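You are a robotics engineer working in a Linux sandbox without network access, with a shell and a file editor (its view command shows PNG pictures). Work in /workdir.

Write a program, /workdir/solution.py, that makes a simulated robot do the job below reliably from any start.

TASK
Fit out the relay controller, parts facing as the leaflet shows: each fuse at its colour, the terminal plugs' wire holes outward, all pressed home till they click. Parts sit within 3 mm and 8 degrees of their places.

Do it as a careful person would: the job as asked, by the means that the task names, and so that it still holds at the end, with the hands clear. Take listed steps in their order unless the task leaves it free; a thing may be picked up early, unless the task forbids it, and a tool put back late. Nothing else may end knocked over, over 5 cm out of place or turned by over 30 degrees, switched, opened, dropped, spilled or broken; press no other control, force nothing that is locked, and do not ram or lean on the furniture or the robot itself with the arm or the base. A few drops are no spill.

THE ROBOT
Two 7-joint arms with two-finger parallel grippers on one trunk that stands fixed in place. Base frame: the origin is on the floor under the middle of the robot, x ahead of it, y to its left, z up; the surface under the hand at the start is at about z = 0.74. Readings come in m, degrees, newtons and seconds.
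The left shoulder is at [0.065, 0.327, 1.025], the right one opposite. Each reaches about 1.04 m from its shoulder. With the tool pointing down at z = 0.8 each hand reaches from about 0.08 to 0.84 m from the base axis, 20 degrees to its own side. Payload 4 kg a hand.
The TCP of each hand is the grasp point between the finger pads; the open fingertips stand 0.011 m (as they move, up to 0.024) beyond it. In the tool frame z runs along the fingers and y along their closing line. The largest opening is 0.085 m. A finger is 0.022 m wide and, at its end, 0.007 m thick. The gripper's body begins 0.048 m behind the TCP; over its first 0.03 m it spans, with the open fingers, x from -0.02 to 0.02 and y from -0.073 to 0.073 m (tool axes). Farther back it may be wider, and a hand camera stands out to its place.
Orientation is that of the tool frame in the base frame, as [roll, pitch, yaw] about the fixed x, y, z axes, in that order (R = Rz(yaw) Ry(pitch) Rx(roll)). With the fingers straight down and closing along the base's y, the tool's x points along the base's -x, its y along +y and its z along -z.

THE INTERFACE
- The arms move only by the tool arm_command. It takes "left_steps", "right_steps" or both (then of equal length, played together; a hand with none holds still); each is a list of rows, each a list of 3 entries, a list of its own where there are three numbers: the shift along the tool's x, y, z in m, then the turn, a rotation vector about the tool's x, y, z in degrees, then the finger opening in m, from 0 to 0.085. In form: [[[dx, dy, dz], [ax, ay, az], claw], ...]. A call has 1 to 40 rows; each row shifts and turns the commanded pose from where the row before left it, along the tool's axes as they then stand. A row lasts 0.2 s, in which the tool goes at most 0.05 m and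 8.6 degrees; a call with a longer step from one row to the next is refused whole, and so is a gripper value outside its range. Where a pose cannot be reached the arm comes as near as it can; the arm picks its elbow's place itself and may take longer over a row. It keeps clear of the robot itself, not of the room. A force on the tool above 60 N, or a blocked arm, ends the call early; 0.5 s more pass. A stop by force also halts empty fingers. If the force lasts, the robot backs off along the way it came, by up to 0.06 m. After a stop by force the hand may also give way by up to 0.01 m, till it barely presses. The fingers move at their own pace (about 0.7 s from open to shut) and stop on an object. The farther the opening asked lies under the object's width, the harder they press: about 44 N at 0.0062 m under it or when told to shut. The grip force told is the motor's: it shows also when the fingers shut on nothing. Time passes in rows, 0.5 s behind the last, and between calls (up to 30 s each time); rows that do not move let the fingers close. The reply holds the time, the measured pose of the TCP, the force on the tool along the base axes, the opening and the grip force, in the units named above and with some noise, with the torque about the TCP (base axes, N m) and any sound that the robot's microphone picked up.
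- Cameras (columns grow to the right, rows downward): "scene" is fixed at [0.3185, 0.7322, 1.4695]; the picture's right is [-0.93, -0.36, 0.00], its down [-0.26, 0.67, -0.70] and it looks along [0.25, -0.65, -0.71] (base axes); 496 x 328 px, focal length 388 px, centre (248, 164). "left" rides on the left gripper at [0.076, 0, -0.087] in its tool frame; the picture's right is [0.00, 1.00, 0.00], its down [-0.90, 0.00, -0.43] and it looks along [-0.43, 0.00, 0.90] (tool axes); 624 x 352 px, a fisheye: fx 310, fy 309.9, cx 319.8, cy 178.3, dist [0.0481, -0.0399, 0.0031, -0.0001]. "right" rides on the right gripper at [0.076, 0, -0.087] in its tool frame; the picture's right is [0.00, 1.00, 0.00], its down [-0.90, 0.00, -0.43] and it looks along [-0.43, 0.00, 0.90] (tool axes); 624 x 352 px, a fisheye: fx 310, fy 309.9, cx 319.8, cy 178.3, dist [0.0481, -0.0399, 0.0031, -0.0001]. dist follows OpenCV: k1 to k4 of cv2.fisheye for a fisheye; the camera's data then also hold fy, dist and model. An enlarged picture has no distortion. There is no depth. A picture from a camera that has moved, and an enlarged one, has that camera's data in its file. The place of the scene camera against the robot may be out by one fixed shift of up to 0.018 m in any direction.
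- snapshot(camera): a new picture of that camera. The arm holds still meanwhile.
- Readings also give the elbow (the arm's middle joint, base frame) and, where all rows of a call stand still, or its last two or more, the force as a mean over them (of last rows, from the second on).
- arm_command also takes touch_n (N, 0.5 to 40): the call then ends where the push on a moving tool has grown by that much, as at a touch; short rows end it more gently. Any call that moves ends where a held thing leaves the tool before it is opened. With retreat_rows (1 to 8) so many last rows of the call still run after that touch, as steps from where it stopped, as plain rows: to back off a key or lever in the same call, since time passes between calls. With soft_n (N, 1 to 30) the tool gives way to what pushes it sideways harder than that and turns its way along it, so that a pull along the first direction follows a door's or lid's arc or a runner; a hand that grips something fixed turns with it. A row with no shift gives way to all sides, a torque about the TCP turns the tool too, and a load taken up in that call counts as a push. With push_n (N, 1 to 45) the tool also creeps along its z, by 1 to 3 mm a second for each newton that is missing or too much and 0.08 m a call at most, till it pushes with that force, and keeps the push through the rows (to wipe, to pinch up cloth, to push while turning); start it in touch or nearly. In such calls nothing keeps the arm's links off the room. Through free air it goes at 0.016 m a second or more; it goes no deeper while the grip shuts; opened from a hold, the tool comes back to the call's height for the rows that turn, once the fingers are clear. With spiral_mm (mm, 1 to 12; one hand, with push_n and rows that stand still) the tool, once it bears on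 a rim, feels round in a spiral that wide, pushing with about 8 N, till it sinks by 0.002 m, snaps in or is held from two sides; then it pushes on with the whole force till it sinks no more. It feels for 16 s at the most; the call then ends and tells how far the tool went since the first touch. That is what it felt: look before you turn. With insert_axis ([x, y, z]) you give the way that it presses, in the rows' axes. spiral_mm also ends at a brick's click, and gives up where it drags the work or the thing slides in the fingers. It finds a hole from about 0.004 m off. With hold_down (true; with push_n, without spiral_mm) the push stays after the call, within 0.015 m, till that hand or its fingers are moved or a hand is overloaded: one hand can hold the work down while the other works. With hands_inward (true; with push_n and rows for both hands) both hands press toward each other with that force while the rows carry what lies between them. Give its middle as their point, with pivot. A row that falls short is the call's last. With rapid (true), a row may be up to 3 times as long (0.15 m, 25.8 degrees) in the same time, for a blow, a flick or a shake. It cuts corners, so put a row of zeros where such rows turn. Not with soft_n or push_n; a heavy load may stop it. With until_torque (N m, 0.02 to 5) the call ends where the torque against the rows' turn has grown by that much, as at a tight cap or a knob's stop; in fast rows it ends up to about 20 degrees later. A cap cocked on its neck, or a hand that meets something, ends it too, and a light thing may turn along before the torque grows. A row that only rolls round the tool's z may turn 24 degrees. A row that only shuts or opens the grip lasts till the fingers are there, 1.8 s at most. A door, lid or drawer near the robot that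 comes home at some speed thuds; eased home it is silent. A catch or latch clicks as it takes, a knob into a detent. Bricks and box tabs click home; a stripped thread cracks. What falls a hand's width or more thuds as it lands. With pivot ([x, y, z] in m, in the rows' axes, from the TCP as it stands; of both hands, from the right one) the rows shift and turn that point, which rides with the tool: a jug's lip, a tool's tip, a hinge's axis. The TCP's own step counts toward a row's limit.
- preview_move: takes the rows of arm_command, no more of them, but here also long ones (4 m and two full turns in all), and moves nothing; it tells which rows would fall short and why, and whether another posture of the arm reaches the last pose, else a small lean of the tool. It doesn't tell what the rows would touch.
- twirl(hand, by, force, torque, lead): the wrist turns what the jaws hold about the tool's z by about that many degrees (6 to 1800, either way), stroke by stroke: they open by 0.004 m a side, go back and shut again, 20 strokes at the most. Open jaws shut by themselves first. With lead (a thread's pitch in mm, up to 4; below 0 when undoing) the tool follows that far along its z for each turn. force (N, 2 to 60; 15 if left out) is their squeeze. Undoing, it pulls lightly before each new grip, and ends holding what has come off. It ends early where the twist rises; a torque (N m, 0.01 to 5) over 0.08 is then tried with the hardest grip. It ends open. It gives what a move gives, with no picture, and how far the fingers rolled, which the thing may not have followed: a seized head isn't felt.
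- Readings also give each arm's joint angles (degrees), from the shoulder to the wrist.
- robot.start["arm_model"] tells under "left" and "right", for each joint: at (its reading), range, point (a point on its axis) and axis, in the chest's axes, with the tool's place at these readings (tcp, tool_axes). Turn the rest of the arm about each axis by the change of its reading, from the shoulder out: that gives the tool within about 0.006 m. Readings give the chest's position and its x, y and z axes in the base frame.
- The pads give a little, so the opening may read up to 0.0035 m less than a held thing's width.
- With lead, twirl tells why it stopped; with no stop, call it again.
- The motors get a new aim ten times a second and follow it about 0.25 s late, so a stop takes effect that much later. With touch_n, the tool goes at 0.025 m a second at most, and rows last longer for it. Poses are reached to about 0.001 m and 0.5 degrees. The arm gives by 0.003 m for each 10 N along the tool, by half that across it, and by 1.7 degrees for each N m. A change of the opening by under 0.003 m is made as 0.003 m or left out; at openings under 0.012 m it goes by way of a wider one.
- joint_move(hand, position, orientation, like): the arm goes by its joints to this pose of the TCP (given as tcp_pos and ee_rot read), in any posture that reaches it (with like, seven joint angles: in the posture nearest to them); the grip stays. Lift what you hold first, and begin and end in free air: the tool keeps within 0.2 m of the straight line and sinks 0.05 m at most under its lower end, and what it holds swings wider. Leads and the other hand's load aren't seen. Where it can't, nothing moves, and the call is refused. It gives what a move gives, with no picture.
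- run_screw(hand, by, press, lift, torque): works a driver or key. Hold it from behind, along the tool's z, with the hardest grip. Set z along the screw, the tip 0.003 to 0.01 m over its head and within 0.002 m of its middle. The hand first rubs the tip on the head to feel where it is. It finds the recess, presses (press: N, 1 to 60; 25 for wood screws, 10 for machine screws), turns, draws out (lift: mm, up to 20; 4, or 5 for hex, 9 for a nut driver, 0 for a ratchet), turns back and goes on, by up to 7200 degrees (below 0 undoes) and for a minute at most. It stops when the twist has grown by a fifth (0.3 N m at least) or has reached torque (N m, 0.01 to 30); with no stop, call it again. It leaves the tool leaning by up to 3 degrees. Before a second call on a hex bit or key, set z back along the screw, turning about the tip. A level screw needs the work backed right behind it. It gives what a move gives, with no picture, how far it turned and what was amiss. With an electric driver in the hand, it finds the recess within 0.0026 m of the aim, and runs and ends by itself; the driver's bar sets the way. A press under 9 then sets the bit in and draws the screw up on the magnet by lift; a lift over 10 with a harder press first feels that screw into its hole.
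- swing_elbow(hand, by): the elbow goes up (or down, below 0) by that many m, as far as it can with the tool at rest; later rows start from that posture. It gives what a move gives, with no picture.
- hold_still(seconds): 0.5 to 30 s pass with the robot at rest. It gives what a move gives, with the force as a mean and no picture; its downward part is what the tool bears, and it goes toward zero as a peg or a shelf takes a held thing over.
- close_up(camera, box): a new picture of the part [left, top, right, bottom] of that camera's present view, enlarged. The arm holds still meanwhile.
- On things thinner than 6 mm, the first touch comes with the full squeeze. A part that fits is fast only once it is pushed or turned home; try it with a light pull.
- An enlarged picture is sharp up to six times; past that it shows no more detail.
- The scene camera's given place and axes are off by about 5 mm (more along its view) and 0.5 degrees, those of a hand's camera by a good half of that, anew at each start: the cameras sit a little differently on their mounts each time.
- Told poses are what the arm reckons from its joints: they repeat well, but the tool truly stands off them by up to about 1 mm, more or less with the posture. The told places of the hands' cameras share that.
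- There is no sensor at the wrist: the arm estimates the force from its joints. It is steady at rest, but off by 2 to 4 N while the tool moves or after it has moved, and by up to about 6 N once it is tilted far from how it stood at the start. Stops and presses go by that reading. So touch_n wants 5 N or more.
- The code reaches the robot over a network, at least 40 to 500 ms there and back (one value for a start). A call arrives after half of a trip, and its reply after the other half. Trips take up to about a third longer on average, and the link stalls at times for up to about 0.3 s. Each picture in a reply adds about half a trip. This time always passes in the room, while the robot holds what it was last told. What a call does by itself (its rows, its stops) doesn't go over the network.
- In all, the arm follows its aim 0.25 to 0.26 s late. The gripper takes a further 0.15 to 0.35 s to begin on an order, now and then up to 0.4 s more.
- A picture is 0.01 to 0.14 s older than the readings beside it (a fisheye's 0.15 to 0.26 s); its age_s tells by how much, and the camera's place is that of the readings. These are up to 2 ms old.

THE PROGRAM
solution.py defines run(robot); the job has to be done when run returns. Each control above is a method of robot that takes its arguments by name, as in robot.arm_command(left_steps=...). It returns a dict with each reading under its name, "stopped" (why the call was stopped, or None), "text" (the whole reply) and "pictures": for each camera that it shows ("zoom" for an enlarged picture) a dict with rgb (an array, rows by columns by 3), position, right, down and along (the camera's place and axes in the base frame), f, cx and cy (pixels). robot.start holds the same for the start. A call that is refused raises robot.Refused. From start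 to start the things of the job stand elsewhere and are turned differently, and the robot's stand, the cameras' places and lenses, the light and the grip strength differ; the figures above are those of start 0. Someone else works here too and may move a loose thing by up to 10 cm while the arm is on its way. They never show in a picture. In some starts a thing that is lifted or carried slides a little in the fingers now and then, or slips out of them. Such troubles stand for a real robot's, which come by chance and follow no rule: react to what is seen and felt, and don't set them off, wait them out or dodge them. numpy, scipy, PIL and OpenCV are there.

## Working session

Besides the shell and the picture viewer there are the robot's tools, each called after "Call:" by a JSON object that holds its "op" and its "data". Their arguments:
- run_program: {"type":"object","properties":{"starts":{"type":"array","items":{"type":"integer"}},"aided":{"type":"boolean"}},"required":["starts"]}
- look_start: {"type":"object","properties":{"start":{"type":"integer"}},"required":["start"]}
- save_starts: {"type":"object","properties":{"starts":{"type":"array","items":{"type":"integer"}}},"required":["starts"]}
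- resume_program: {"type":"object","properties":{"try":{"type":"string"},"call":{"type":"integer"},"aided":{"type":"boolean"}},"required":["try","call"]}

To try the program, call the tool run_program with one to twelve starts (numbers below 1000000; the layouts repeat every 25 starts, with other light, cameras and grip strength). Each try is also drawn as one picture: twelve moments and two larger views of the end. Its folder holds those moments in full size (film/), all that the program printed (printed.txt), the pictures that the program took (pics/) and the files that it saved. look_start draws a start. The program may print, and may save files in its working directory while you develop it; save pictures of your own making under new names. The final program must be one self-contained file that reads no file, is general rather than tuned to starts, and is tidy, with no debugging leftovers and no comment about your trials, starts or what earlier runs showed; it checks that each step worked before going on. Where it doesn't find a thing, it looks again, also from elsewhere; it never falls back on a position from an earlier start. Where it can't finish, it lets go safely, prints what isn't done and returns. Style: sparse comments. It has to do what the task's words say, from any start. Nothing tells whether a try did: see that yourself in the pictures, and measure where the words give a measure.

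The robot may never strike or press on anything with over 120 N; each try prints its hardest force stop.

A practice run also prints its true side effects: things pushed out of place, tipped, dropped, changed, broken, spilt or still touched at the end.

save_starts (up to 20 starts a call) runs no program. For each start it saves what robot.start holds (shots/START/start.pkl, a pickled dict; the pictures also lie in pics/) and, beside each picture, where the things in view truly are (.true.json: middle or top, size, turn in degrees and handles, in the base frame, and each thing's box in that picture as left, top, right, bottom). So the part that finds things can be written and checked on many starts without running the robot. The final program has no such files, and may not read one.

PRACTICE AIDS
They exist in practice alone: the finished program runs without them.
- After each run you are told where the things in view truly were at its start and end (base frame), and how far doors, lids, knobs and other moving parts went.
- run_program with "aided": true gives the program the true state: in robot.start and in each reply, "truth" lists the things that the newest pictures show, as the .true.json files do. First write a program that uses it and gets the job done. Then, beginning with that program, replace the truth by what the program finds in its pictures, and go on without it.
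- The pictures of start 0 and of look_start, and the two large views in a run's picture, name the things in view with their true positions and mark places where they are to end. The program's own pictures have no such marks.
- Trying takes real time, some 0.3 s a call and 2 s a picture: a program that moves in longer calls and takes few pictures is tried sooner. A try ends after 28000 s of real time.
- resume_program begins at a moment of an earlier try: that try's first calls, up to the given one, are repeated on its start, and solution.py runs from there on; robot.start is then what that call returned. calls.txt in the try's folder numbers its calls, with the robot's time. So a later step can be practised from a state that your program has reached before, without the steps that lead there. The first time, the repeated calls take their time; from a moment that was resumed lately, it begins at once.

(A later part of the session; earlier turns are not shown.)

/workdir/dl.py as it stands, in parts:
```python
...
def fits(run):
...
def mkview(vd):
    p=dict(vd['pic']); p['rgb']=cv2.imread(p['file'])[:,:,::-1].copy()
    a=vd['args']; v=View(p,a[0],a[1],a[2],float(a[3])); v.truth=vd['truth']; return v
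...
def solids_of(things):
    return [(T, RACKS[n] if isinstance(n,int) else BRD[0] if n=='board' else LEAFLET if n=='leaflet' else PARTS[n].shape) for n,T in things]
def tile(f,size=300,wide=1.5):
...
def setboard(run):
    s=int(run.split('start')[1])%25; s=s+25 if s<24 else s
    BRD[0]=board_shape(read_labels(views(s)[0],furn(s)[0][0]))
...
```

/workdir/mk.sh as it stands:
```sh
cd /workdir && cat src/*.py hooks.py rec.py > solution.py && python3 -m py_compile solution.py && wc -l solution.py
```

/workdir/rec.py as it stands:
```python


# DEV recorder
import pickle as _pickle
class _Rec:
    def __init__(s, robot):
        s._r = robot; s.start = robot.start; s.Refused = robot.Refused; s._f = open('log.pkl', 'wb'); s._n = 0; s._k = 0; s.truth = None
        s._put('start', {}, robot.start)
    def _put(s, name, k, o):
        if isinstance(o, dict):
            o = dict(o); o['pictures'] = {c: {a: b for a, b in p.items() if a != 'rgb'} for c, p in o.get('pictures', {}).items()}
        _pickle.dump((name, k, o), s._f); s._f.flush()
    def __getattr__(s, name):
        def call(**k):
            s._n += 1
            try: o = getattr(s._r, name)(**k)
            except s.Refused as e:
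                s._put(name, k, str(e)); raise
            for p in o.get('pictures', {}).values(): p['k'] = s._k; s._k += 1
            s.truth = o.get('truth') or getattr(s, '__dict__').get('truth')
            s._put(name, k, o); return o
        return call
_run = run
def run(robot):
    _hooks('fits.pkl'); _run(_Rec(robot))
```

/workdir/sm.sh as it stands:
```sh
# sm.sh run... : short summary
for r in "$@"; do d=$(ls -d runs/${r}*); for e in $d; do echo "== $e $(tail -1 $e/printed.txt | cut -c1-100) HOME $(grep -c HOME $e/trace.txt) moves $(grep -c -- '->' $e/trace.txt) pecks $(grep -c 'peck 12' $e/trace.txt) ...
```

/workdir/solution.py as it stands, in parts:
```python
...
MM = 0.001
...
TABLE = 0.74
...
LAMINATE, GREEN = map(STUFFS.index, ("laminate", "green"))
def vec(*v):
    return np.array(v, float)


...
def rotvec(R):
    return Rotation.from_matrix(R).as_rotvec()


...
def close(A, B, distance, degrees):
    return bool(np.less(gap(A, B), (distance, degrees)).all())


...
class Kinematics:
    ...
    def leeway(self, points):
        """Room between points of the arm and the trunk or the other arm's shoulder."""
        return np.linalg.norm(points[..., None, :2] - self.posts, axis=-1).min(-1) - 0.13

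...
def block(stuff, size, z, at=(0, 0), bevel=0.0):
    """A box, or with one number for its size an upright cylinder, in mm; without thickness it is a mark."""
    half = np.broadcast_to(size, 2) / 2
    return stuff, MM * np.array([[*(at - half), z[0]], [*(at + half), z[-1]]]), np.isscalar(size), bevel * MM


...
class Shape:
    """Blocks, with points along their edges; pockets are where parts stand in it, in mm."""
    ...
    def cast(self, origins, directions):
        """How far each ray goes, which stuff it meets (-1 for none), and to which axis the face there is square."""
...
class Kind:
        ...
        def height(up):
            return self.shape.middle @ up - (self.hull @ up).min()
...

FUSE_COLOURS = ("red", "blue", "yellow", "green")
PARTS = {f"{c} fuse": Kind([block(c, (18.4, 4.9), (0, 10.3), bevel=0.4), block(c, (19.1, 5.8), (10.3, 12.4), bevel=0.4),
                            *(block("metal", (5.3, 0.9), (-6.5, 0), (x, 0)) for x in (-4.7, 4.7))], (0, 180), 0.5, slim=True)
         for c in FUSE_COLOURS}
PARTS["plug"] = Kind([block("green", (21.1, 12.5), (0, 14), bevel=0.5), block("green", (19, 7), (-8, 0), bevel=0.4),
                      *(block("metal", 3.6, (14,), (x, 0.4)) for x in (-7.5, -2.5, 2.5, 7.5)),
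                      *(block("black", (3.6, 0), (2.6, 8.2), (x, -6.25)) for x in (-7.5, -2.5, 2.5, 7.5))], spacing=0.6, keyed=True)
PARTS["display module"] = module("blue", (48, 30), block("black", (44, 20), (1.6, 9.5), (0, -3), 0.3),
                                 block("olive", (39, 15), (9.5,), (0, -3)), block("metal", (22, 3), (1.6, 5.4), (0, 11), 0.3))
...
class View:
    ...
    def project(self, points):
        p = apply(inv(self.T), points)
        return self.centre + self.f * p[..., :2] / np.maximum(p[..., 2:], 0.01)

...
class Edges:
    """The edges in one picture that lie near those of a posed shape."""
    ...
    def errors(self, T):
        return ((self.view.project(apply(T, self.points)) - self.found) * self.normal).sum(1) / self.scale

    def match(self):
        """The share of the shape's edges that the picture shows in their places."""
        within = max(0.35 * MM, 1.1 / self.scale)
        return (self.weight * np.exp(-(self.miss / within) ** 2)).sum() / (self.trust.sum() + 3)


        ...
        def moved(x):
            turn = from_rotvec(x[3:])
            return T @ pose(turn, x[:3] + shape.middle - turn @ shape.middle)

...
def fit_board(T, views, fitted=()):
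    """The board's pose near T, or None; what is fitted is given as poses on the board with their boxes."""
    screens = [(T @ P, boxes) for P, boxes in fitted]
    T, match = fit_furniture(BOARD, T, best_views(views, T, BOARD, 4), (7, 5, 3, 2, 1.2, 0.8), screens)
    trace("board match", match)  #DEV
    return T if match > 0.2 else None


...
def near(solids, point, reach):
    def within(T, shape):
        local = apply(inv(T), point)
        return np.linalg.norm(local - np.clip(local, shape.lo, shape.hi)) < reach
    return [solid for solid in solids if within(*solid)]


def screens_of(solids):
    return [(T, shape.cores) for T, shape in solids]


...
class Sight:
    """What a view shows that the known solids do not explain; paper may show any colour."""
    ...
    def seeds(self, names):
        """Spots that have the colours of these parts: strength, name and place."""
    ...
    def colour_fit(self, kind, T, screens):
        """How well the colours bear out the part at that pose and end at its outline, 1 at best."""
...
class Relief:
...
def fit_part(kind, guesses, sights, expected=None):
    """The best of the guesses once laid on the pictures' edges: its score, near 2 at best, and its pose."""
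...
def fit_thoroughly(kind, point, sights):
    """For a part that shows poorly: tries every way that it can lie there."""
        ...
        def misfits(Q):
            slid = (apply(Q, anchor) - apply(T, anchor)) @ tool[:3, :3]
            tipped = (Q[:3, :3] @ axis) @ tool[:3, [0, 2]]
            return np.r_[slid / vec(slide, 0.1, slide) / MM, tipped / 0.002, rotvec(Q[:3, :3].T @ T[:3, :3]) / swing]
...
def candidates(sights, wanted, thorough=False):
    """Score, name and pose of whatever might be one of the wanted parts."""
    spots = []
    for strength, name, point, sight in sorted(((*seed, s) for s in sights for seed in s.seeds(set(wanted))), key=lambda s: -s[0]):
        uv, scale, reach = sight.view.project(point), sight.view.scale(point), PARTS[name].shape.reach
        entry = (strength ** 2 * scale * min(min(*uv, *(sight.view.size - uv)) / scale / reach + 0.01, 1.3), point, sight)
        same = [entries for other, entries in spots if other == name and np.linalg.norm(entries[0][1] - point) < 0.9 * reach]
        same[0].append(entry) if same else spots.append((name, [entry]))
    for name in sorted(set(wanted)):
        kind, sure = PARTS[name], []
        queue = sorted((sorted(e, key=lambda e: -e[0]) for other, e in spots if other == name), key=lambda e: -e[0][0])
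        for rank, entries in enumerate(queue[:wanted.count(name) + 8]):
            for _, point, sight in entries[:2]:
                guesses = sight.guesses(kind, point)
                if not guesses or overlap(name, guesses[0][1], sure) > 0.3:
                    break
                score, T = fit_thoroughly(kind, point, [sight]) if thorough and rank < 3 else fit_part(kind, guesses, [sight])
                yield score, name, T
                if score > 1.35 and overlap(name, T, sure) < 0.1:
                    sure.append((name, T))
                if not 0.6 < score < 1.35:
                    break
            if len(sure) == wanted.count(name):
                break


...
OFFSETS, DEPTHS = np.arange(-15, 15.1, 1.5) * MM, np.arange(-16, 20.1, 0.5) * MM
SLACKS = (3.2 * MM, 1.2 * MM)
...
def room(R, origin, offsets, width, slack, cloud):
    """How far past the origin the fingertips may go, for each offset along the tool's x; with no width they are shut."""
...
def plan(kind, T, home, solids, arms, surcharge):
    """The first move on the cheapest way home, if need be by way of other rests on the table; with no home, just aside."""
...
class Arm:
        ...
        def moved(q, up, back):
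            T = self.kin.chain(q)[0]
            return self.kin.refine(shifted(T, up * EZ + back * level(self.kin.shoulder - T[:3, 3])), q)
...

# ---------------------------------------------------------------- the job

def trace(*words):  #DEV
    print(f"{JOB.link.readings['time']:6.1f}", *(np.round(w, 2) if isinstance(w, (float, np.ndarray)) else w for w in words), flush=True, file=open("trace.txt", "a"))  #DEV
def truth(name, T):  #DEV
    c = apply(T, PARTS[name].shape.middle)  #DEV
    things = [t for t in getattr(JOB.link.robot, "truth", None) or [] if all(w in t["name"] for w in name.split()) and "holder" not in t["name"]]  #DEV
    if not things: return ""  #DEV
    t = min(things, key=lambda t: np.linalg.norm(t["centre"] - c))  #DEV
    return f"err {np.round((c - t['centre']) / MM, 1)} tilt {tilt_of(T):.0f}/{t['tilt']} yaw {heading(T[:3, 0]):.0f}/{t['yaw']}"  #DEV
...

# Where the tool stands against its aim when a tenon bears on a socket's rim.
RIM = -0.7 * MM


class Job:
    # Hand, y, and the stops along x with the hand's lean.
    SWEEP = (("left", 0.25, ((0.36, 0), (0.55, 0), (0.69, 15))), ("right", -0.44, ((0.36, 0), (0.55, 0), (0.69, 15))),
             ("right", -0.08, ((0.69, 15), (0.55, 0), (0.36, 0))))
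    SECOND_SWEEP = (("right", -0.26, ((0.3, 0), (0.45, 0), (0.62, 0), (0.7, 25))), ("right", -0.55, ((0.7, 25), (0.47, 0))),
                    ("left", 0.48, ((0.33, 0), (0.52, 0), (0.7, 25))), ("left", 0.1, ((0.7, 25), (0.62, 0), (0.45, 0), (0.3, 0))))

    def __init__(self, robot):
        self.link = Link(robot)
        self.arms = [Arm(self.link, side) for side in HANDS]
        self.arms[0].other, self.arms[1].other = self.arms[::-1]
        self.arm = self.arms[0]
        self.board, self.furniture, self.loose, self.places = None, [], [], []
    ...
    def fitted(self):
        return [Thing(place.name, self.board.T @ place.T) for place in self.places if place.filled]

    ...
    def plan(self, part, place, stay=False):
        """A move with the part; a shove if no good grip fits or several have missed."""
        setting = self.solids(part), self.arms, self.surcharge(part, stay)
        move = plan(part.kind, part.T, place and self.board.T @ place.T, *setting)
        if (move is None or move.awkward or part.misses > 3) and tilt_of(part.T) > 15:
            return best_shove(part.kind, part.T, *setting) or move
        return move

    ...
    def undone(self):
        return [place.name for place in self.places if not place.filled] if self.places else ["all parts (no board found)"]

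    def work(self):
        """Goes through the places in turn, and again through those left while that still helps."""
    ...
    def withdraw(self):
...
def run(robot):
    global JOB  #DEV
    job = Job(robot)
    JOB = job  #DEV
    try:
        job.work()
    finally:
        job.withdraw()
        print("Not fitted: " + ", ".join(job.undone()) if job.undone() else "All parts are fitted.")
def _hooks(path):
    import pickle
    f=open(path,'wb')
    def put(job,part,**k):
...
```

```bash
cd /workdir && cat src/f_hand.py src/g_find.py; cat src/*.py | grep -v '#DEV' | awk 'length>130' | wc -l;  cat src/*.py | grep -v '#DEV' | awk 'length>120' | wc -l
```

```text
# ---------------------------------------------------------------- the gripper

WIDEST = 85 * MM


def fingertip(opening):
    """How far the fingertips stand beyond the TCP."""
    return np.sqrt(0.05715 ** 2 - (opening / 2 - 0.0049) ** 2) - 0.0325


def finger_boxes(opening):
    """Pads, bars and knuckles in the tool's frame."""
    one = MM * np.array([[(-11, 0, -37.5), (11, 6.4, 0)], [(-7.5, 6, -38), (7.5, 13, -6)], [(-20, -3, -70), (20, 22, -38)]])
    one = one + vec(0, opening / 2, fingertip(opening))
    return np.vstack([one, np.sort(one * vec(1, -1, 1), 1)])


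def pad_outline(opening):
    """Points on the pads' outline as the hand's camera sees it, and directions that lead off the pads."""
    lines = (((-11, 0.1, -34), (-11, 0.1, -9), (0, -1, 0), 12), ((11, 6.45, -12), (11, 6.45, -7), (0, 1, 0), 6),
             ((10.6, 1.5, -2.5), (10.6, 5, -2.5), (0.85, 0, 0.53), 8), ((-11, 0.8, -36.7), (-11, 3, -36.7), (0, 0, -1), 6))
    points = np.vstack([np.linspace(a, b, n) for a, b, _, n in lines]) * MM + vec(0, opening / 2, fingertip(opening))
    outward = np.vstack([np.tile(d, (n, 1)) for _, _, d, n in lines])
    return np.vstack([points, points * vec(1, -1, 1)]), np.vstack([outward, outward * vec(1, -1, 1)])


def camera_shift(views):
    """How far the camera truly sits from its told place, from views of its own fingers; and how clear that is."""
    shift = np.zeros(3)
    for step, count in ((1.2, 8), (0.5, 4), (0.2, 4), (0.08, 4)):
        steps = np.arange(-count, count + 1) * step * MM
        shifts = shift + grid(steps, steps, steps[::2] * 1.5).reshape(-1, 3)
        contrast = -0.002 * ((shifts / 0.004) ** 2).sum(1)
        for view in views:
            points, outward = pad_outline(view.opening)
            moved = apply(view.tool, points) - (shifts @ view.T[:3, :3].T)[:, None]
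            off = outward @ view.tool[:3, :3].T * max(step, 0.25) * MM
            outer, inner = (view.tone(view.project(moved + s * off)).mean(-1) for s in (1, -1))
            contrast += np.tanh(outer - inner).mean(1)
        shift = shifts[contrast.argmax()]
    return shift, contrast.max() / len(views)


# ---------------------------------------------------------------- finding the furniture

CELL = 3 * MM
GROUND = grid(np.arange(0.2, 1.05, CELL), np.arange(-0.85, 0.7, CELL))


def ground_map(views, z):
    """Seen from above at that height: how much each cell looks like mat, grey, green and black."""
    groups = (("mat",), ("grey", "paper", "metal"), ("laminate", "green"), ("black",))
    points = np.concatenate([GROUND, np.full_like(GROUND[..., :1], z)], -1)
    total, weight = np.zeros(GROUND.shape[:2] + (4,), np.float32), np.full(GROUND.shape[:2], 1e-3, np.float32)
    for view in views:
        uv = view.project(points)
        seen = view.shows(uv)
        chances = np.exp(view.stuffs(uv[seen]))
        chances /= chances.sum(1, keepdims=True)
        near = (0.4 / np.linalg.norm(points[seen] - view.eye, axis=1)) ** 4
        total[seen] += near[:, None] * np.stack([chances[:, [STUFFS.index(s) for s in g]].sum(1) for g in groups], 1)
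        weight[seen] += near
    return total / weight[..., None]


def stencil_fit(ground, stencil, reach, yaws):
    """The best score of a stencil (a function of x and y) for each cell, and its yaw."""
    n = int(reach / CELL)
    cells = grid(*[np.arange(-n, n + 1) * CELL] * 2)
    padded = np.pad(ground, [(n, n), (n, n)] + [(0, 0)] * (ground.ndim - 2))
    best, turn = np.full(ground.shape[:2], -np.inf), np.zeros(ground.shape[:2])
    for yaw in yaws:
        local = cells @ rot(EZ, yaw)[:2, :2]
        score = cv2.matchTemplate(padded, stencil(local[..., 0], local[..., 1]).astype(np.float32), cv2.TM_CCORR)
        best, turn = np.maximum(score, best), np.where(score > best, yaw, turn)
    return best, turn


def peak_pose(score, turn, z):
    at = np.unravel_index(score.argmax(), score.shape)
    return pose(rot(EZ, turn[at]), (*GROUND[at], z)), score[at]


def centre_surround(x, y, length, width, rim=9 * MM):
    off = np.maximum(np.abs(x) - length / 2, np.abs(y) - width / 2)
    inside, around = off < 0, (off > 0) & (off < rim)
    return inside / inside.sum() - around / around.sum()


def covers(T, shape, margin):
    local = (GROUND - T[:2, 3]) @ T[:2, :2]
    return ((local > shape.lo[:2] - margin) & (local < shape.hi[:2] + margin)).all(-1)


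def best_views(views, T, shape, count):
    points = apply(T, shape.edges[0][::7])
    return sorted(views, key=lambda v: -v.shows(v.project(points)).mean() * v.scale(T[:3, 3]))[:count]


def fit_furniture(shape, T, views, reaches, screens=()):
    T = refine(shape, T, views, level_at(T[2, 3], 0.02 * MM), reaches, screens)
    edges = [Edges(shape, T, view, MM, screens) for view in views]
    return T, np.average([e.match() for e in edges], weights=[e.share + 1e-6 for e in edges])


def fit_board(T, views, fitted=()):
    """The board's pose near T, or None; what is fitted is given as poses on the board with their boxes."""
    screens = [(T @ P, boxes) for P, boxes in fitted]
    T, match = fit_furniture(BOARD, T, best_views(views, T, BOARD, 4), (7, 5, 3, 2, 1.2, 0.8), screens)
    trace("board match", match)  #DEV
    return T if match > 0.2 else None


def find_board(views, ground):
    def stencil(x, y):
        sockets = BOARD.boxes[BOARD.stuffs == STUFFS.index("black")]
        black = sum((lo[0] < x) & (x < hi[0]) & (lo[1] < y) & (y < hi[1]) for lo, hi in sockets)
        outline = centre_surround(x, y, 0.25, 0.15)
        return np.stack([outline, black / black.sum() - np.maximum(outline, 0)], -1)
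    layers = np.stack([ground[..., 2] + ground[..., 3], ground[..., 3]], -1)
    T, score = peak_pose(*stencil_fit(layers, stencil, 0.16, range(0, 360, 5)), TABLE + BOARD_HEIGHT)
    return fit_board(T, views) if score > 0.6 else None


def find_leaflet(views, board):
    def stencil(x, y):
        return centre_surround(x, y - 0.004, 0.42, 0.012, 0.014) * (y < 0.010)
    ground = ground_map(views, TABLE)
    layer = (ground[..., 1] - ground[..., 0]) * ~covers(board, BOARD, 0.004)
    T, score = peak_pose(*stencil_fit(layer, stencil, 0.23, range(-130, -49, 2)), TABLE)
    return T @ pose(p=-9 * MM * EY) if score > 0.7 else None


def find_racks(views, ground, taken):
    layer = ground[..., 1] + ground[..., 3] / 2 - ground[..., 0]
    for T, shape in taken:
        layer[covers(T, shape, 0.003)] = 0
    fits = [stencil_fit(layer, lambda x, y: centre_surround(x, y, 0.198, w), 0.115, range(0, 180, 4)) for w in (0.033, 0.048)]
    score, turn = np.maximum(fits[0][0], fits[1][0]), np.where(fits[0][0] > fits[1][0], fits[0][1], fits[1][1])
    racks = []
    for _ in RACKS:
        T, best = peak_pose(score, turn, TABLE)
        if best < 0.8:
            break
        score[covers(T, RACKS[0], 0.02)] = 0
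        near = best_views(views, T, RACKS[0], 3)
        tries = [(*fit_furniture(shape, T @ pose(rot(EZ, a)), near, (6, 4, 2.5, 1.5, 1)), shape)
                 for shape, a in [*((s, 0) for s in RACKS), (RACKS[-1], 180)]]
        T, _, shape = max(tries, key=lambda t: t[1])
        racks.append((T, shape))
    return racks


def read_labels(views, board):
    """The fuse colours in the order of the holders."""
    votes = np.zeros((4, 4))
    for view in views:
        for i, x in enumerate(COLUMNS):
            uv = view.project(apply(board, grid(x + np.linspace(-8, 8, 5), [-25, -23], [0]).reshape(-1, 3) * MM))
            if view.shows(uv).all():
                votes[i] += view.stuffs(uv)[:, [STUFFS.index(c) for c in FUSE_COLOURS]].mean(0)
    return [FUSE_COLOURS[k] for k in linear_sum_assignment(-votes)[1]]
7
67
```

```bash
cd /workdir && grep -nv '#DEV' src/*.py | awk -F: '{l=$0; sub(/^[^:]*:[^:]*:/,"",l); if (length(l)>125) print $1":"$2": "length(l)": "l}' | cut -c1-190
```

```text
src/d_things.py:48: 126:         met = np.array([self.shape.cast(self.shape.middle + rays @ F.T, np.tile(F[:, 2], (len(rays), 1)))[1] for F in frames])
src/d_things.py:79: 132:                       *(block("black", (3.6, 0), (2.6, 8.2), (x, -6.25)) for x in (-7.5, -2.5, 2.5, 7.5))], spacing=0.6, keyed=True)
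src/d_things.py:81: 126:                                  block("olive", (39, 15), (9.5,), (0, -3)), block("metal", (22, 3), (1.6, 5.4), (0, 11), 0.3))
src/d_things.py:118: 128: RACKS = [Shape([block("grey", (196, width), (0, height), bevel=0.3), *(block("black", pocket, (height,), (x, 0)) for x in row)],
src/e_pictures.py:136: 129:             return np.concatenate([*(e.errors(moved(x)) / width for e in edges), misfits(moved(x)), x[:3] / 0.004, x[3:] / 0.15])
src/g_find.py:97: 126:     fits = [stencil_fit(layer, lambda x, y: centre_surround(x, y, 0.198, w), 0.115, range(0, 180, 4)) for w in (0.033, 0.048)]
src/h_parts.py:24: 132:         return lambda P: np.r_[(P[:3, 3] - T[:3, 3]) / (vec(1, 1, 0.05) * MM), rotvec(P[:3, :3] @ T[:3, :3].T) / (1e-4, 1e-4, 2e-3)]
src/h_parts.py:57: 130:             cv2.fillConvexPoly(self.masks[stuff], cv2.convexHull((self.view.project(points) / 2).round().astype(np.int32)), value)
src/h_parts.py:202: 140:     tries = [*(tried(T, flat, (1.5, 1, 0.7)) for _, T, flat in best), *(tried(T, False, (2, 1.4, 1, 0.7)) for _, T, _ in best[:-1] or best)]
src/h_parts.py:271: 131:     for strength, name, point, sight in sorted(((*seed, s) for s in sights for seed in s.seeds(set(wanted))), key=lambda s: -s[0]):
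src/h_parts.py:284: 126:                 score, T = fit_thoroughly(kind, point, [sight]) if thorough and rank < 3 else fit_part(kind, guesses, [sight])
src/h_parts.py:295: 126:     """Looks for the parts in the list, the large ones first; gives names and poses of the sure finds, and of the doubtful."""
src/i_plan.py:20: 131:     pieces = MM * np.array([(-11, 11, width / 2 / MM, half + 7.5, 0), (-7.5, 7.5, half, half + 13, 6), (-20, 20, 0, half + 20, 36),
src/i_plan.py:27: 138:         i = np.flatnonzero((y > y0 - slack) & (y < y1 + slack) & (z + behind < 0.03) & (np.abs(x - (x0 + x1) / 2) < (x1 - x0) / 2 + 0.02))
src/i_plan.py:48: 128:     """Closing on that part of the skin: middle, width, and for each offset and depth how loose and how lopsided the hold is."""
src/i_plan.py:56: 126:     for side in (handle & (y < lo + give) & (normals @ R[:, 1] < -0.3), handle & (y > hi - give) & (normals @ R[:, 1] > 0.3)):
src/i_plan.py:62: 130:     loose = 10 / n.min(0) + 2 / radius.min(0) + np.hypot(px[0] - px[1], pz[0] - pz[1]) / 3 + np.hypot(px.mean(0), pz.mean(0)) / 25
src/i_plan.py:259: 127:             offsets = OFFSETS[np.all([room(R, behind + far * way, OFFSETS, 0, SLACKS[1], cloud) > 0 for far in (0, 0.012)], 0)]
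src/j_arm.py:160: 127:         rooms = centres[..., 2] - TABLE - 0.055, 1.02 - centres[..., 0], to_other, to_leaflet, self.kin.leeway(centres) + 0.055
src/k_job.py:44: 130:                     ("left", 0.48, ((0.33, 0), (0.52, 0), (0.7, 25))), ("left", 0.1, ((0.7, 25), (0.62, 0), (0.45, 0), (0.3, 0))))
src/k_job.py:98: 131:             T = fit_board(self.board.T, views, [(place.T, PARTS[place.name].shape.cores) for place in self.places if place.filled])
src/k_job.py:193: 127:         colours, edges = sight.colour_fit(part.kind, part.T, screens), Edges(part.shape, part.T, sight.view, 1.5 * MM, screens)
src/k_job.py:273: 128:             if (fresh := self.plan(part, place, stay=True)) and fresh.arm is arm and close(tool, part.T @ fresh.grip, 0.03, 25):
src/k_job.py:284: 127:         fits = [s for s in SLACKS if room(tips[:3, :3], tips[:3, 3], np.zeros(1), move.width, s, move.source.cloud)[0] > -1e-4]
src/k_job.py:376: 129:         """Pecks about the aim on the socket's rim till the tenon sinks in; gives the pose of that touch and the rim's height."""
src/k_job.py:531: 129:             mine = [part for part in self.loose if part.name == place.name and part.started in (None, place) and part.tries < 12]
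```

```bash
cd /workdir && cat > tidy1.py <<'E'
def sub(f,*pairs):
    p='src/'+f+'.py'; s=open(p).read()
    for a,b in pairs:
        assert s.count(a)==1,(f,a,s.count(a))
        s=s.replace(a,b)
    open(p,'w').write(s)
sub('d_things',
('''        met = np.array([self.shape.cast(self.shape.middle + rays @ F.T, np.tile(F[:, 2], (len(rays), 1)))[1] for F in frames])
''','''        met = np.array([self.shape.cast(self.shape.middle + rays @ F.T, np.tile(F[:, 2], (len(rays), 1)))[1]
                        for F in frames])
'''),
('''                      *(block("metal", 3.6, (14,), (x, 0.4)) for x in (-7.5, -2.5, 2.5, 7.5)),
                      *(block("black", (3.6, 0), (2.6, 8.2), (x, -6.25)) for x in (-7.5, -2.5, 2.5, 7.5))], spacing=0.6, keyed=True)
''','''                      *(block("metal", 3.6, (14,), (x, 0.4)) for x in WIRES),
                      *(block("black", (3.6, 0), (2.6, 8.2), (x, -6.25)) for x in WIRES)], spacing=0.6, keyed=True)
'''),
('''FUSE_COLOURS = ("red", "blue", "yellow", "green")
''','''FUSE_COLOURS = ("red", "blue", "yellow", "green")
WIRES = (-7.5, -2.5, 2.5, 7.5)
'''),
('''(9.5,), (0, -3)), block("metal", (22, 3)''','''(9.5,), (0, -3)),
                                 block("metal", (22, 3)'''),
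('''RACKS = [Shape([block("grey", (196, width), (0, height), bevel=0.3), *(block("black", pocket, (height,), (x, 0)) for x in row)],
               2, [(x, 0, height) for x in row])
''','''RACKS = [Shape([block("grey", (196, width), (0, height), bevel=0.3),
                *(block("black", pocket, (height,), (x, 0)) for x in row)], 2, [(x, 0, height) for x in row])
'''))
sub('e_pictures',
('''            return np.concatenate([*(e.errors(moved(x)) / width for e in edges), misfits(moved(x)), x[:3] / 0.004, x[3:] / 0.15])
''','''            P = moved(x)
            return np.concatenate([*(e.errors(P) / width for e in edges), misfits(P), x[:3] / 0.004, x[3:] / 0.15])
'''))
sub('g_find',
('''0.115, range(0, 180, 4)) for w in (0.033, 0.048)]''','''0.115, range(0, 180, 4))
            for w in (0.033, 0.048)]'''))
sub('h_parts',
('''(vec(1, 1, 0.05) * MM), rotvec(P[:3, :3] @ T''','''(vec(1, 1, 0.05) * MM),
                               rotvec(P[:3, :3] @ T'''),
('''            cv2.fillConvexPoly(self.masks[stuff], cv2.convexHull((self.view.project(points) / 2).round().astype(np.int32)), value)
''','''            outline = cv2.convexHull((self.view.project(points) / 2).round().astype(np.int32))
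            cv2.fillConvexPoly(self.masks[stuff], outline, value)
'''),
('''for _, T, flat in best), *(tried''','''for _, T, flat in best),
             *(tried'''),
('''    spots = []
    for strength, name, point, sight in sorted(((*seed, s) for s in sights for seed in s.seeds(set(wanted))), key=lambda s: -s[0]):
''','''    seeds, spots = [(*seed, sight) for sight in sights for seed in sight.seeds(set(wanted))], []
    for strength, name, point, sight in sorted(seeds, key=lambda seed: -seed[0]):
'''),
('''                score, T = fit_thoroughly(kind, point, [sight]) if thorough and rank < 3 else fit_part(kind, guesses, [sight])
''','''                if thorough and rank < 3:
                    score, T = fit_thoroughly(kind, point, [sight])
                else:
                    score, T = fit_part(kind, guesses, [sight])
'''),
('''"""Looks for the parts in the list, the large ones first; gives names and poses of the sure finds, and of the doubtful."""''',
 '''"""Looks for the listed parts, the large ones first; gives names and poses of the sure finds and of the doubtful."""'''))
sub('i_plan',
('''    pieces = MM * np.array([(-11, 11, width / 2 / MM, half + 7.5, 0), (-7.5, 7.5, half, half + 13, 6), (-20, 20, 0, half + 20, 36),
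                            (-22, 22''','''    pieces = MM * np.array([(-11, 11, width / 2 / MM, half + 7.5, 0), (-7.5, 7.5, half, half + 13, 6),
                            (-20, 20, 0, half + 20, 36), (-22, 22'''),
('''        i = np.flatnonzero((y > y0 - slack) & (y < y1 + slack) & (z + behind < 0.03) & (np.abs(x - (x0 + x1) / 2) < (x1 - x0) / 2 + 0.02))
''','''        i = np.flatnonzero((y > y0 - slack) & (y < y1 + slack) & (z + behind < 0.03) & (x > x0 - 0.02) & (x < x1 + 0.02))
'''),
('''"""Closing on that part of the skin: middle, width, and for each offset and depth how loose and how lopsided the hold is."""''',
 '''"""Closing on that part of the skin: middle, width, and by offset and depth how loose and lopsided the hold is."""'''),
('''    for side in (handle & (y < lo + give) & (normals @ R[:, 1] < -0.3), handle & (y > hi - give) & (normals @ R[:, 1] > 0.3)):
''','''    facing = normals @ R[:, 1]
    for side in (handle & (y < lo + give) & (facing < -0.3), handle & (y > hi - give) & (facing > 0.3)):
'''),
('''    loose = 10 / n.min(0) + 2 / radius.min(0) + np.hypot(px[0] - px[1], pz[0] - pz[1]) / 3 + np.hypot(px.mean(0), pz.mean(0)) / 25
''','''    askew, off_middle = np.hypot(px[0] - px[1], pz[0] - pz[1]), np.hypot(px.mean(0), pz.mean(0))
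    loose = 10 / n.min(0) + 2 / radius.min(0) + askew / 3 + off_middle / 25
'''),
('''            offsets = OFFSETS[np.all([room(R, behind + far * way, OFFSETS, 0, SLACKS[1], cloud) > 0 for far in (0, 0.012)], 0)]
''','''            rooms = [room(R, behind + far * way, OFFSETS, 0, SLACKS[1], cloud) for far in (0, 0.012)]
            offsets = OFFSETS[np.minimum(*rooms) > 0]
'''))
sub('j_arm',
('''        rooms = centres[..., 2] - TABLE - 0.055, 1.02 - centres[..., 0], to_other, to_leaflet, self.kin.leeway(centres) + 0.055
''','''        to_trunk = self.kin.leeway(centres) + 0.055
        rooms = centres[..., 2] - TABLE - 0.055, 1.02 - centres[..., 0], to_other, to_leaflet, to_trunk
'''))
sub('k_job',
('''    SWEEP = (("left", 0.25, ((0.36, 0), (0.55, 0), (0.69, 15))), ("right", -0.44, ((0.36, 0), (0.55, 0), (0.69, 15))),
''','''    SWEEP = (("left", 0.25, ((0.36, 0), (0.55, 0), (0.69, 15))),
             ("right", -0.44, ((0.36, 0), (0.55, 0), (0.69, 15))),
'''),
('''(0.7, 25))), ("right", -0.55,''','''(0.7, 25))),
                    ("right", -0.55,'''),
('''(0.7, 25))), ("left", 0.1,''','''(0.7, 25))),
                    ("left", 0.1,'''),
('''            T = fit_board(self.board.T, views, [(place.T, PARTS[place.name].shape.cores) for place in self.places if place.filled])
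''','''            fitted = [(place.T, PARTS[place.name].shape.cores) for place in self.places if place.filled]
            T = fit_board(self.board.T, views, fitted)
'''),
('''        colours, edges = sight.colour_fit(part.kind, part.T, screens), Edges(part.shape, part.T, sight.view, 1.5 * MM, screens)
        trace(" shown", colours, edges.match(), edges.weight.mean() if len(edges.weight) else 0, truth(part.name, part.T))  #DEV
        return colours > -0.35
''','''        trace(" shown", sight.colour_fit(part.kind, part.T, screens), Edges(part.shape, part.T, sight.view, 1.5 * MM, screens).match(), truth(part.name, part.T))  #DEV
        return sight.colour_fit(part.kind, part.T, screens) > -0.35
'''),
('''            if (fresh := self.plan(part, place, stay=True)) and fresh.arm is arm and close(tool, part.T @ fresh.grip, 0.03, 25):
''','''            fresh = self.plan(part, place, stay=True)
            if fresh and fresh.arm is arm and close(tool, part.T @ fresh.grip, 0.03, 25):
'''),
('''        fits = [s for s in SLACKS if room(''','''        fits = [s for s in SLACKS
                if room('''),
('''"""Pecks about the aim on the socket's rim till the tenon sinks in; gives the pose of that touch and the rim's height."""''',
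 '''"""Pecks about the aim on the socket's rim till the tenon sinks in; gives that touch's pose and the rim's height."""'''),
('''            mine = [part for part in self.loose if part.name == place.name and part.started in (None, place) and part.tries < 12]
''','''            mine = [part for part in self.loose
                    if part.name == place.name and part.started in (None, place) and part.tries < 12]
'''),
('''        job.work()
    finally:
        job.withdraw()
        print("Not fitted: " + ", ".join(job.undone()) if job.undone() else "All parts are fitted.")
''','''        job.work()
    except Exception as error:
        print(f"Stopped by {error!r}")
        import traceback; trace(traceback.format_exc())  #DEV
    job.withdraw()
    print("Not fitted: " + ", ".join(job.undone()) if job.undone() else "All parts are fitted.")
'''),
('''# ---------------------------------------------------------------- the job

def trace''','''# ---------------------------------------------------------------- the job

# Where the tool stands against its aim when a tenon bears on a socket's rim.
RIM = -0.7 * MM


def trace'''),
('''# Where the tool stands against its aim when a tenon bears on a socket's rim.
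RIM = -0.7 * MM


class Job''','''class Job'''))
E
python tidy1.py && cat > final.sh <<'E'
cd /workdir && cat src/*.py | grep -v '#DEV' > solution.py && python3 -m py_compile solution.py && wc -l solution.py && ! grep -nE "trace\(|truth|JOB|open\(" solution.py; md5sum solution.py
E
cat > t60.py <<'E'
exec(open('/workdir/dl.py').read())
trace=lambda *a:None
for run in sorted(os.path.basename(d) for d in glob.glob('runs/04[67]*'))[::2]:
    setboard(run); out=[]
    for f in fits(run):
        if f['what']=='shown' and GREEN in PARTS[f['name']].telling:
            v=mkview(f['view']); k=PARTS[f['name']]; s=Sight(v,solids_of(f['things'])); scr=screens_of(near(s.solids,f['new'][:3,3],0.06))
            out.append(f"{f['name'][0]}{s.colour_fit(k,f['new'],scr):.2f}")
    print(run,*out)
f=[f for f in fits('047_start153') if f['what']=='shown' and abs(f['t']-830.6)<1][0]; v=mkview(f['view']); s=Sight(v,solids_of(f['things'])); print('empty',s.colour_fit(PARTS['plug'],f['new'],screens_of(near(s.solids,f['new'][:3,3],0.06))))
E
python t60.py; bash mk.sh
```

```text
2321 solution.py
Traceback (most recent call last):
  File "/workdir/t60.py", line 4, in <module>
    setboard(run); out=[]
    ~~~~~~~~^^^^^
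  File "<string>", line 86, in setboard
  File "<string>", line 40, in views
  File "<string>", line 22, in survey
IndexError: list index out of range
```

```bash
cd /workdir && sed -i 's/    setboard(run); out=\[\]/    BRD[0]=board_shape(FUSE_COLOURS); out=[]/' t60.py && python t60.py
```

```text
046_start149 g0.94 g0.97 p0.57 p0.55 p0.32 p0.64
046_start151 g0.56 p0.54 p0.45 p0.69 p0.43
046_start157 g0.90 p0.64 p0.54 p0.33 p0.59
047_start153 g0.88 p0.36 p0.61 p0.46 p-0.20
047_start156 g0.66 p0.24 p0.60 p0.44 p0.33
047_start165 g0.58 g0.63 p0.54 p0.17 p0.17 p0.20
047_start173 p0.34 p0.66 p0.61 p0.63
empty -0.20156394312174628
```

```bash
cd /workdir && sed -i 's/return sight.colour_fit(part.kind, part.T, screens) > -0.35/return sight.colour_fit(part.kind, part.T, screens) > -0.15/' src/k_job.py && bash mk.sh
```

```text
2321 solution.py
```

Call:
{"op": "run_program", "data": {"starts": [60,61,62,63]}}

```text
start 60: the program ran to its end; ended at 1961 s after 917 calls; force stops 0; side effects: none; picture: runs/049_start60/film.png
truly, at the start (base frame, m): red fuse middle [0.628, 0.152, 0.742], turned -142.0 degrees; blue fuse middle [0.58, 0.277, 0.754], turned -90.0 degrees; yellow fuse middle [0.438, 0.026, 0.742], turned 167.0 degrees; green fuse middle [0.58, 0.229, 0.754], turned -90.0 degrees; green terminal plug middle [0.617, 0.343, 0.746], turned -148.0 degrees; green terminal plug middle [0.444, 0.287, 0.746], turned -26.0 degrees; green terminal plug middle [0.383, 0.077, 0.746], turned -85.0 degrees; green terminal plug middle [0.454, 0.098, 0.746], turned 149.0 degrees; blue display module middle [0.431, -0.341, 0.749], turned 129.0 degrees; purple control module middle [0.641, -0.02, 0.754], turned -168.0 degrees; red radio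 module middle [0.635, -0.45, 0.754], turned 76.0 degrees; white knob middle [0.418, -0.113, 0.748], turned 139.0 degrees; orange relay middle [0.777, 0.308, 0.75], turned 113.0 degrees; orange relay middle [0.665, 0.229, 0.765], turned -90.0 degrees; orange relay middle [0.77, 0.176, 0.75], turned 4.0 degrees; orange relay middle [0.713, 0.133, 0.75], turned -108.0 degrees
truly, at the end (base frame, m): red fuse middle [0.55, 0.028, 0.764], turned -90.0 degrees; blue fuse middle [0.55, -0.013, 0.764], turned -90.0 degrees; yellow fuse middle [0.55, -0.054, 0.764], turned 90.0 degrees; green fuse middle [0.55, -0.095, 0.764], turned -90.0 degrees; green terminal plug middle [0.506, -0.095, 0.766], turned -90.0 degrees; green terminal plug middle [0.506, -0.013, 0.766], turned -90.0 degrees; green terminal plug middle [0.506, 0.028, 0.766], turned -90.0 degrees; green terminal plug middle [0.506, -0.054, 0.766], turned -90.0 degrees; blue display module middle [0.606, -0.156, 0.764], turned -90.0 degrees; purple control module middle [0.641, -0.02, 0.754], turned -168.0 degrees; red radio module middle [0.51, -0.138, 0.769], turned -90.0 degrees; white knob middle [0.51, -0.178, 0.77], turned -13.0 degrees; orange relay middle [0.598, -0.095, 0.775], turned 90.0 degrees; orange relay middle [0.598, 0.028, 0.775], turned -90.0 degrees; orange relay middle [0.598, -0.054, 0.775], turned 90.0 degrees; orange relay middle [0.598, -0.013, 0.775], turned 90.0 degrees
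Not fitted: control module

start 61: the program ran to its end; ended at 1512 s after 756 calls; force stops 0; side effects: none; picture: runs/049_start61/film.png
truly, at the start (base frame, m): red fuse middle [0.603, 0.135, 0.742], turned -37.0 degrees; blue fuse middle [0.63, 0.227, 0.754], turned -90.0 degrees; yellow fuse middle [0.659, 0.097, 0.742], turned 129.0 degrees; green fuse middle [0.63, 0.179, 0.754], turned -90.0 degrees; green terminal plug middle [0.474, 0.115, 0.746], turned 97.0 degrees; green terminal plug middle [0.586, 0.181, 0.746], turned 177.0 degrees; green terminal plug middle [0.555, 0.131, 0.756], turned -90.0 degrees; green terminal plug middle [0.465, 0.01, 0.746], turned 80.0 degrees; blue display module middle [0.436, -0.124, 0.749], turned -134.0 degrees; purple control module middle [0.749, -0.305, 0.749], turned 108.0 degrees; red radio module middle [0.734, -0.427, 0.754], turned -172.0 degrees; white knob middle [0.575, -0.297, 0.748], turned 4.0 degrees; orange relay middle [0.779, 0.216, 0.75], turned -128.0 degrees; orange relay middle [0.856, 0.132, 0.75], turned 109.0 degrees; orange relay middle [0.712, 0.119, 0.765], turned -91.0 degrees; orange relay middle [0.703, -0.004, 0.752], turned 0.0 degrees
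truly, at the end (base frame, m): red fuse middle [0.6, -0.022, 0.764], turned 90.0 degrees; blue fuse middle [0.6, -0.063, 0.764], turned -90.0 degrees; yellow fuse middle [0.6, -0.104, 0.764], turned 90.0 degrees; green fuse middle [0.6, -0.145, 0.764], turned -90.0 degrees; green terminal plug middle [0.556, -0.104, 0.766], turned -90.0 degrees; green terminal plug middle [0.556, -0.145, 0.766], turned -90.0 degrees; green terminal plug middle [0.556, -0.022, 0.766], turned -90.0 degrees; green terminal plug middle [0.555, -0.063, 0.766], turned -90.0 degrees; blue display module middle [0.656, -0.206, 0.764], turned -90.0 degrees; purple control module middle [0.608, -0.206, 0.764], turned -90.0 degrees; red radio module middle [0.56, -0.188, 0.769], turned -90.0 degrees; white knob middle [0.56, -0.228, 0.77], turned -47.0 degrees; orange relay middle [0.648, -0.104, 0.775], turned 90.0 degrees; orange relay middle [0.648, -0.145, 0.775], turned 90.0 degrees; orange relay middle [0.648, -0.022, 0.775], turned -90.0 degrees; orange relay middle [0.648, -0.063, 0.775], turned 90.0 degrees
All parts are fitted.

start 62: the program ran to its end; ended at 1172 s after 690 calls; force stops 0; side effects: none; picture: runs/049_start62/film.png
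truly, at the start (base frame, m): red fuse middle [0.63, 0.181, 0.754], turned -90.0 degrees; blue fuse middle [0.783, 0.215, 0.742], turned -67.0 degrees; yellow fuse middle [0.658, 0.1, 0.742], turned -50.0 degrees; green fuse middle [0.63, 0.229, 0.754], turned -90.0 degrees; green terminal plug middle [0.51, 0.144, 0.756], turned -105.0 degrees; green terminal plug middle [0.532, 0.262, 0.746], turned 27.0 degrees; green terminal plug middle [0.57, 0.131, 0.746], turned 109.0 degrees; green terminal plug middle [0.57, 0.073, 0.749], turned -98.0 degrees; blue display module middle [0.612, -0.542, 0.749], turned -42.0 degrees; purple control module middle [0.542, -0.27, 0.749], turned 102.0 degrees; red radio module middle [0.701, -0.357, 0.754], turned 5.0 degrees; white knob middle [0.431, -0.35, 0.748], turned 50.0 degrees; orange relay middle [0.579, 0.325, 0.75], turned -80.0 degrees; orange relay middle [0.822, 0.151, 0.75], turned 140.0 degrees; orange relay middle [0.715, 0.181, 0.765], turned -90.0 degrees; orange relay middle [0.699, 0.085, 0.751], turned 77.0 degrees
truly, at the end (base frame, m): red fuse middle [0.6, 0.028, 0.764], turned -90.0 degrees; blue fuse middle [0.6, -0.013, 0.764], turned 90.0 degrees; yellow fuse middle [0.6, -0.054, 0.764], turned 90.0 degrees; green fuse middle [0.6, -0.095, 0.764], turned 90.0 degrees; green terminal plug middle [0.556, 0.028, 0.766], turned -90.0 degrees; green terminal plug middle [0.556, -0.013, 0.766], turned -90.0 degrees; green terminal plug middle [0.556, -0.054, 0.766], turned -90.0 degrees; green terminal plug middle [0.555, -0.095, 0.766], turned -90.0 degrees; blue display module middle [0.656, -0.156, 0.764], turned -90.0 degrees; purple control module middle [0.608, -0.156, 0.764], turned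 -90.0 degrees; red radio module middle [0.56, -0.138, 0.769], turned -90.0 degrees; white knob middle [0.56, -0.178, 0.77], turned 62.0 degrees; orange relay middle [0.648, -0.013, 0.775], turned 90.0 degrees; orange relay middle [0.648, -0.095, 0.775], turned 90.0 degrees; orange relay middle [0.648, 0.029, 0.775], turned -90.0 degrees; orange relay middle [0.648, -0.054, 0.775], turned 90.0 degrees
All parts are fitted.

start 63: the program ran to its end; ended at 1306 s after 738 calls; force stops 0; side effects: none; picture: runs/049_start63/film.png
truly, at the start (base frame, m): red fuse middle [0.58, 0.131, 0.754], turned -90.0 degrees; blue fuse middle [0.574, 0.306, 0.742], turned 114.0 degrees; yellow fuse middle [0.58, 0.083, 0.754], turned -90.0 degrees; green fuse middle [0.656, 0.118, 0.742], turned 119.0 degrees; green terminal plug middle [0.305, 0.128, 0.746], turned 75.0 degrees; green terminal plug middle [0.471, 0.103, 0.746], turned 64.0 degrees; green terminal plug middle [0.434, 0.022, 0.746], turned 71.0 degrees; green terminal plug middle [0.637, 0.076, 0.746], turned 27.0 degrees; blue display module middle [0.558, -0.584, 0.749], turned -125.0 degrees; purple control module middle [0.582, -0.304, 0.749], turned 10.0 degrees; red radio module middle [0.698, -0.223, 0.754], turned -79.0 degrees; white knob middle [0.337, -0.368, 0.748], turned 126.0 degrees; orange relay middle [0.73, 0.292, 0.75], turned 14.0 degrees; orange relay middle [0.736, 0.168, 0.765], turned -96.0 degrees; orange relay middle [0.731, 0.12, 0.765], turned -96.0 degrees; orange relay middle [0.726, 0.073, 0.765], turned -96.0 degrees
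truly, at the end (base frame, m): red fuse middle [0.55, -0.022, 0.764], turned -90.0 degrees; blue fuse middle [0.55, -0.063, 0.764], turned -90.0 degrees; yellow fuse middle [0.55, -0.104, 0.764], turned -90.0 degrees; green fuse middle [0.55, -0.145, 0.764], turned 90.0 degrees; green terminal plug middle [0.506, -0.022, 0.766], turned -90.0 degrees; green terminal plug middle [0.506, -0.104, 0.766], turned -90.0 degrees; green terminal plug middle [0.506, -0.063, 0.766], turned -90.0 degrees; green terminal plug middle [0.506, -0.145, 0.766], turned -90.0 degrees; blue display module middle [0.606, -0.206, 0.764], turned -90.0 degrees; purple control module middle [0.558, -0.206, 0.764], turned -90.0 degrees; red radio module middle [0.51, -0.188, 0.769], turned -90.0 degrees; white knob middle [0.51, -0.228, 0.77], turned 74.0 degrees; orange relay middle [0.598, -0.145, 0.775], turned -90.0 degrees; orange relay middle [0.598, -0.104, 0.775], turned -90.0 degrees; orange relay middle [0.598, -0.063, 0.775], turned -90.0 degrees; orange relay middle [0.598, -0.022, 0.775], turned -90.0 degrees
All parts are fitted.
```

```bash
cd /workdir; bash sm.sh 049 | cut -c1-110 | head -70
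```

```text
== runs/049_start60 Not fitted: control module HOME 15 moves 36 pecks 15 end 1952.5 
 123.4 TROUBLE Trouble the fingers did not close on the control module
 162.8 TROUBLE Trouble the fingers did not close on the control module
 215.0 TROUBLE Trouble the fingers did not close on the control module
 267.3  shoved [ 14.89 -25.76   0.1 ] [ 15.   -25.98   0.  ] [ 1.3 -1.5  0.1]
 907.5  other plan (0.007613643029170528, 32.634340051090795)
 929.4  other plan (0.013164862538020896, 93.3341389368514)
 978.9 TROUBLE Resisted the control module does not come away
1299.7 REFUSED joint_move it found no way there; nothing moved
1302.8 REFUSED joint_move it found no way there; nothing moved
1306.7 REFUSED joint_move it found no way there; nothing moved
1422.2 REFUSED joint_move it found no way there; nothing moved
1519.4 SURVEY 6 1 missing []
1538.7  other plan (0.016000013954143442, 94.86086797538727)
1585.3 TROUBLE Trouble the fingers did not close on the control module
1622.7 TROUBLE Resisted the control module does not come away
1654.0 TROUBLE Trouble the control module is not where it was
1738.2 TROUBLE Trouble the fingers did not close on the control module
1809.8 SURVEY 6 1 missing []
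1854.9 TROUBLE Resisted the control module does not come away
1878.7  other plan (0.014964351469481678, 95.80981444673634)
1878.7 control module -> shove left [ 9.32 34.77  0.  ] -4.09
1905.4  other plan (0.044467023263784294, 118.26525945836404)
1917.7  other plan (0.044116661884142976, 61.734749078158714)
1917.7 control module -> shove left [ 9.32 34.77  0.  ] -4.02
1952.5  other plan (0.04403986279815051, 118.20597127157042)
== runs/049_start61 All parts are fitted. HOME 16 moves 24 pecks 17 end 1504.2 
 524.0 TROUBLE Slipped the part left the fingers
 581.7 REFUSED joint_move it found no way there; nothing moved
 584.5 REFUSED joint_move it found no way there; nothing moved
 588.3 REFUSED joint_move it found no way there; nothing moved
1098.4 TROUBLE Trouble the fingers did not close on the knob
1112.3 gone knob [ 0.57 -0.3   0.75] -0.91
1463.3 REFUSED joint_move it found no way there; nothing moved
== runs/049_start62 All parts are fitted. HOME 16 moves 22 pecks 16 end 1163.8 
 156.3 REFUSED joint_move it found no way there; nothing moved
 671.8 TROUBLE Trouble the fingers did not close on the plug
 677.6 gone plug [ 0.44 -0.12  0.75] -0.93
 943.4  other plan (0.01763473492436749, 179.4110513538748)
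1076.1 REFUSED joint_move it found no way there; nothing moved
== runs/049_start63 All parts are fitted. HOME 16 moves 24 pecks 16 end 1285.4 
 480.2 TROUBLE Trouble the fingers did not close on the plug
 494.3 gone plug [0.43 0.02 0.75] -0.95
 868.1 TROUBLE Trouble the arm was held up
1199.0 REFUSED joint_move it found no way there; nothing moved
```

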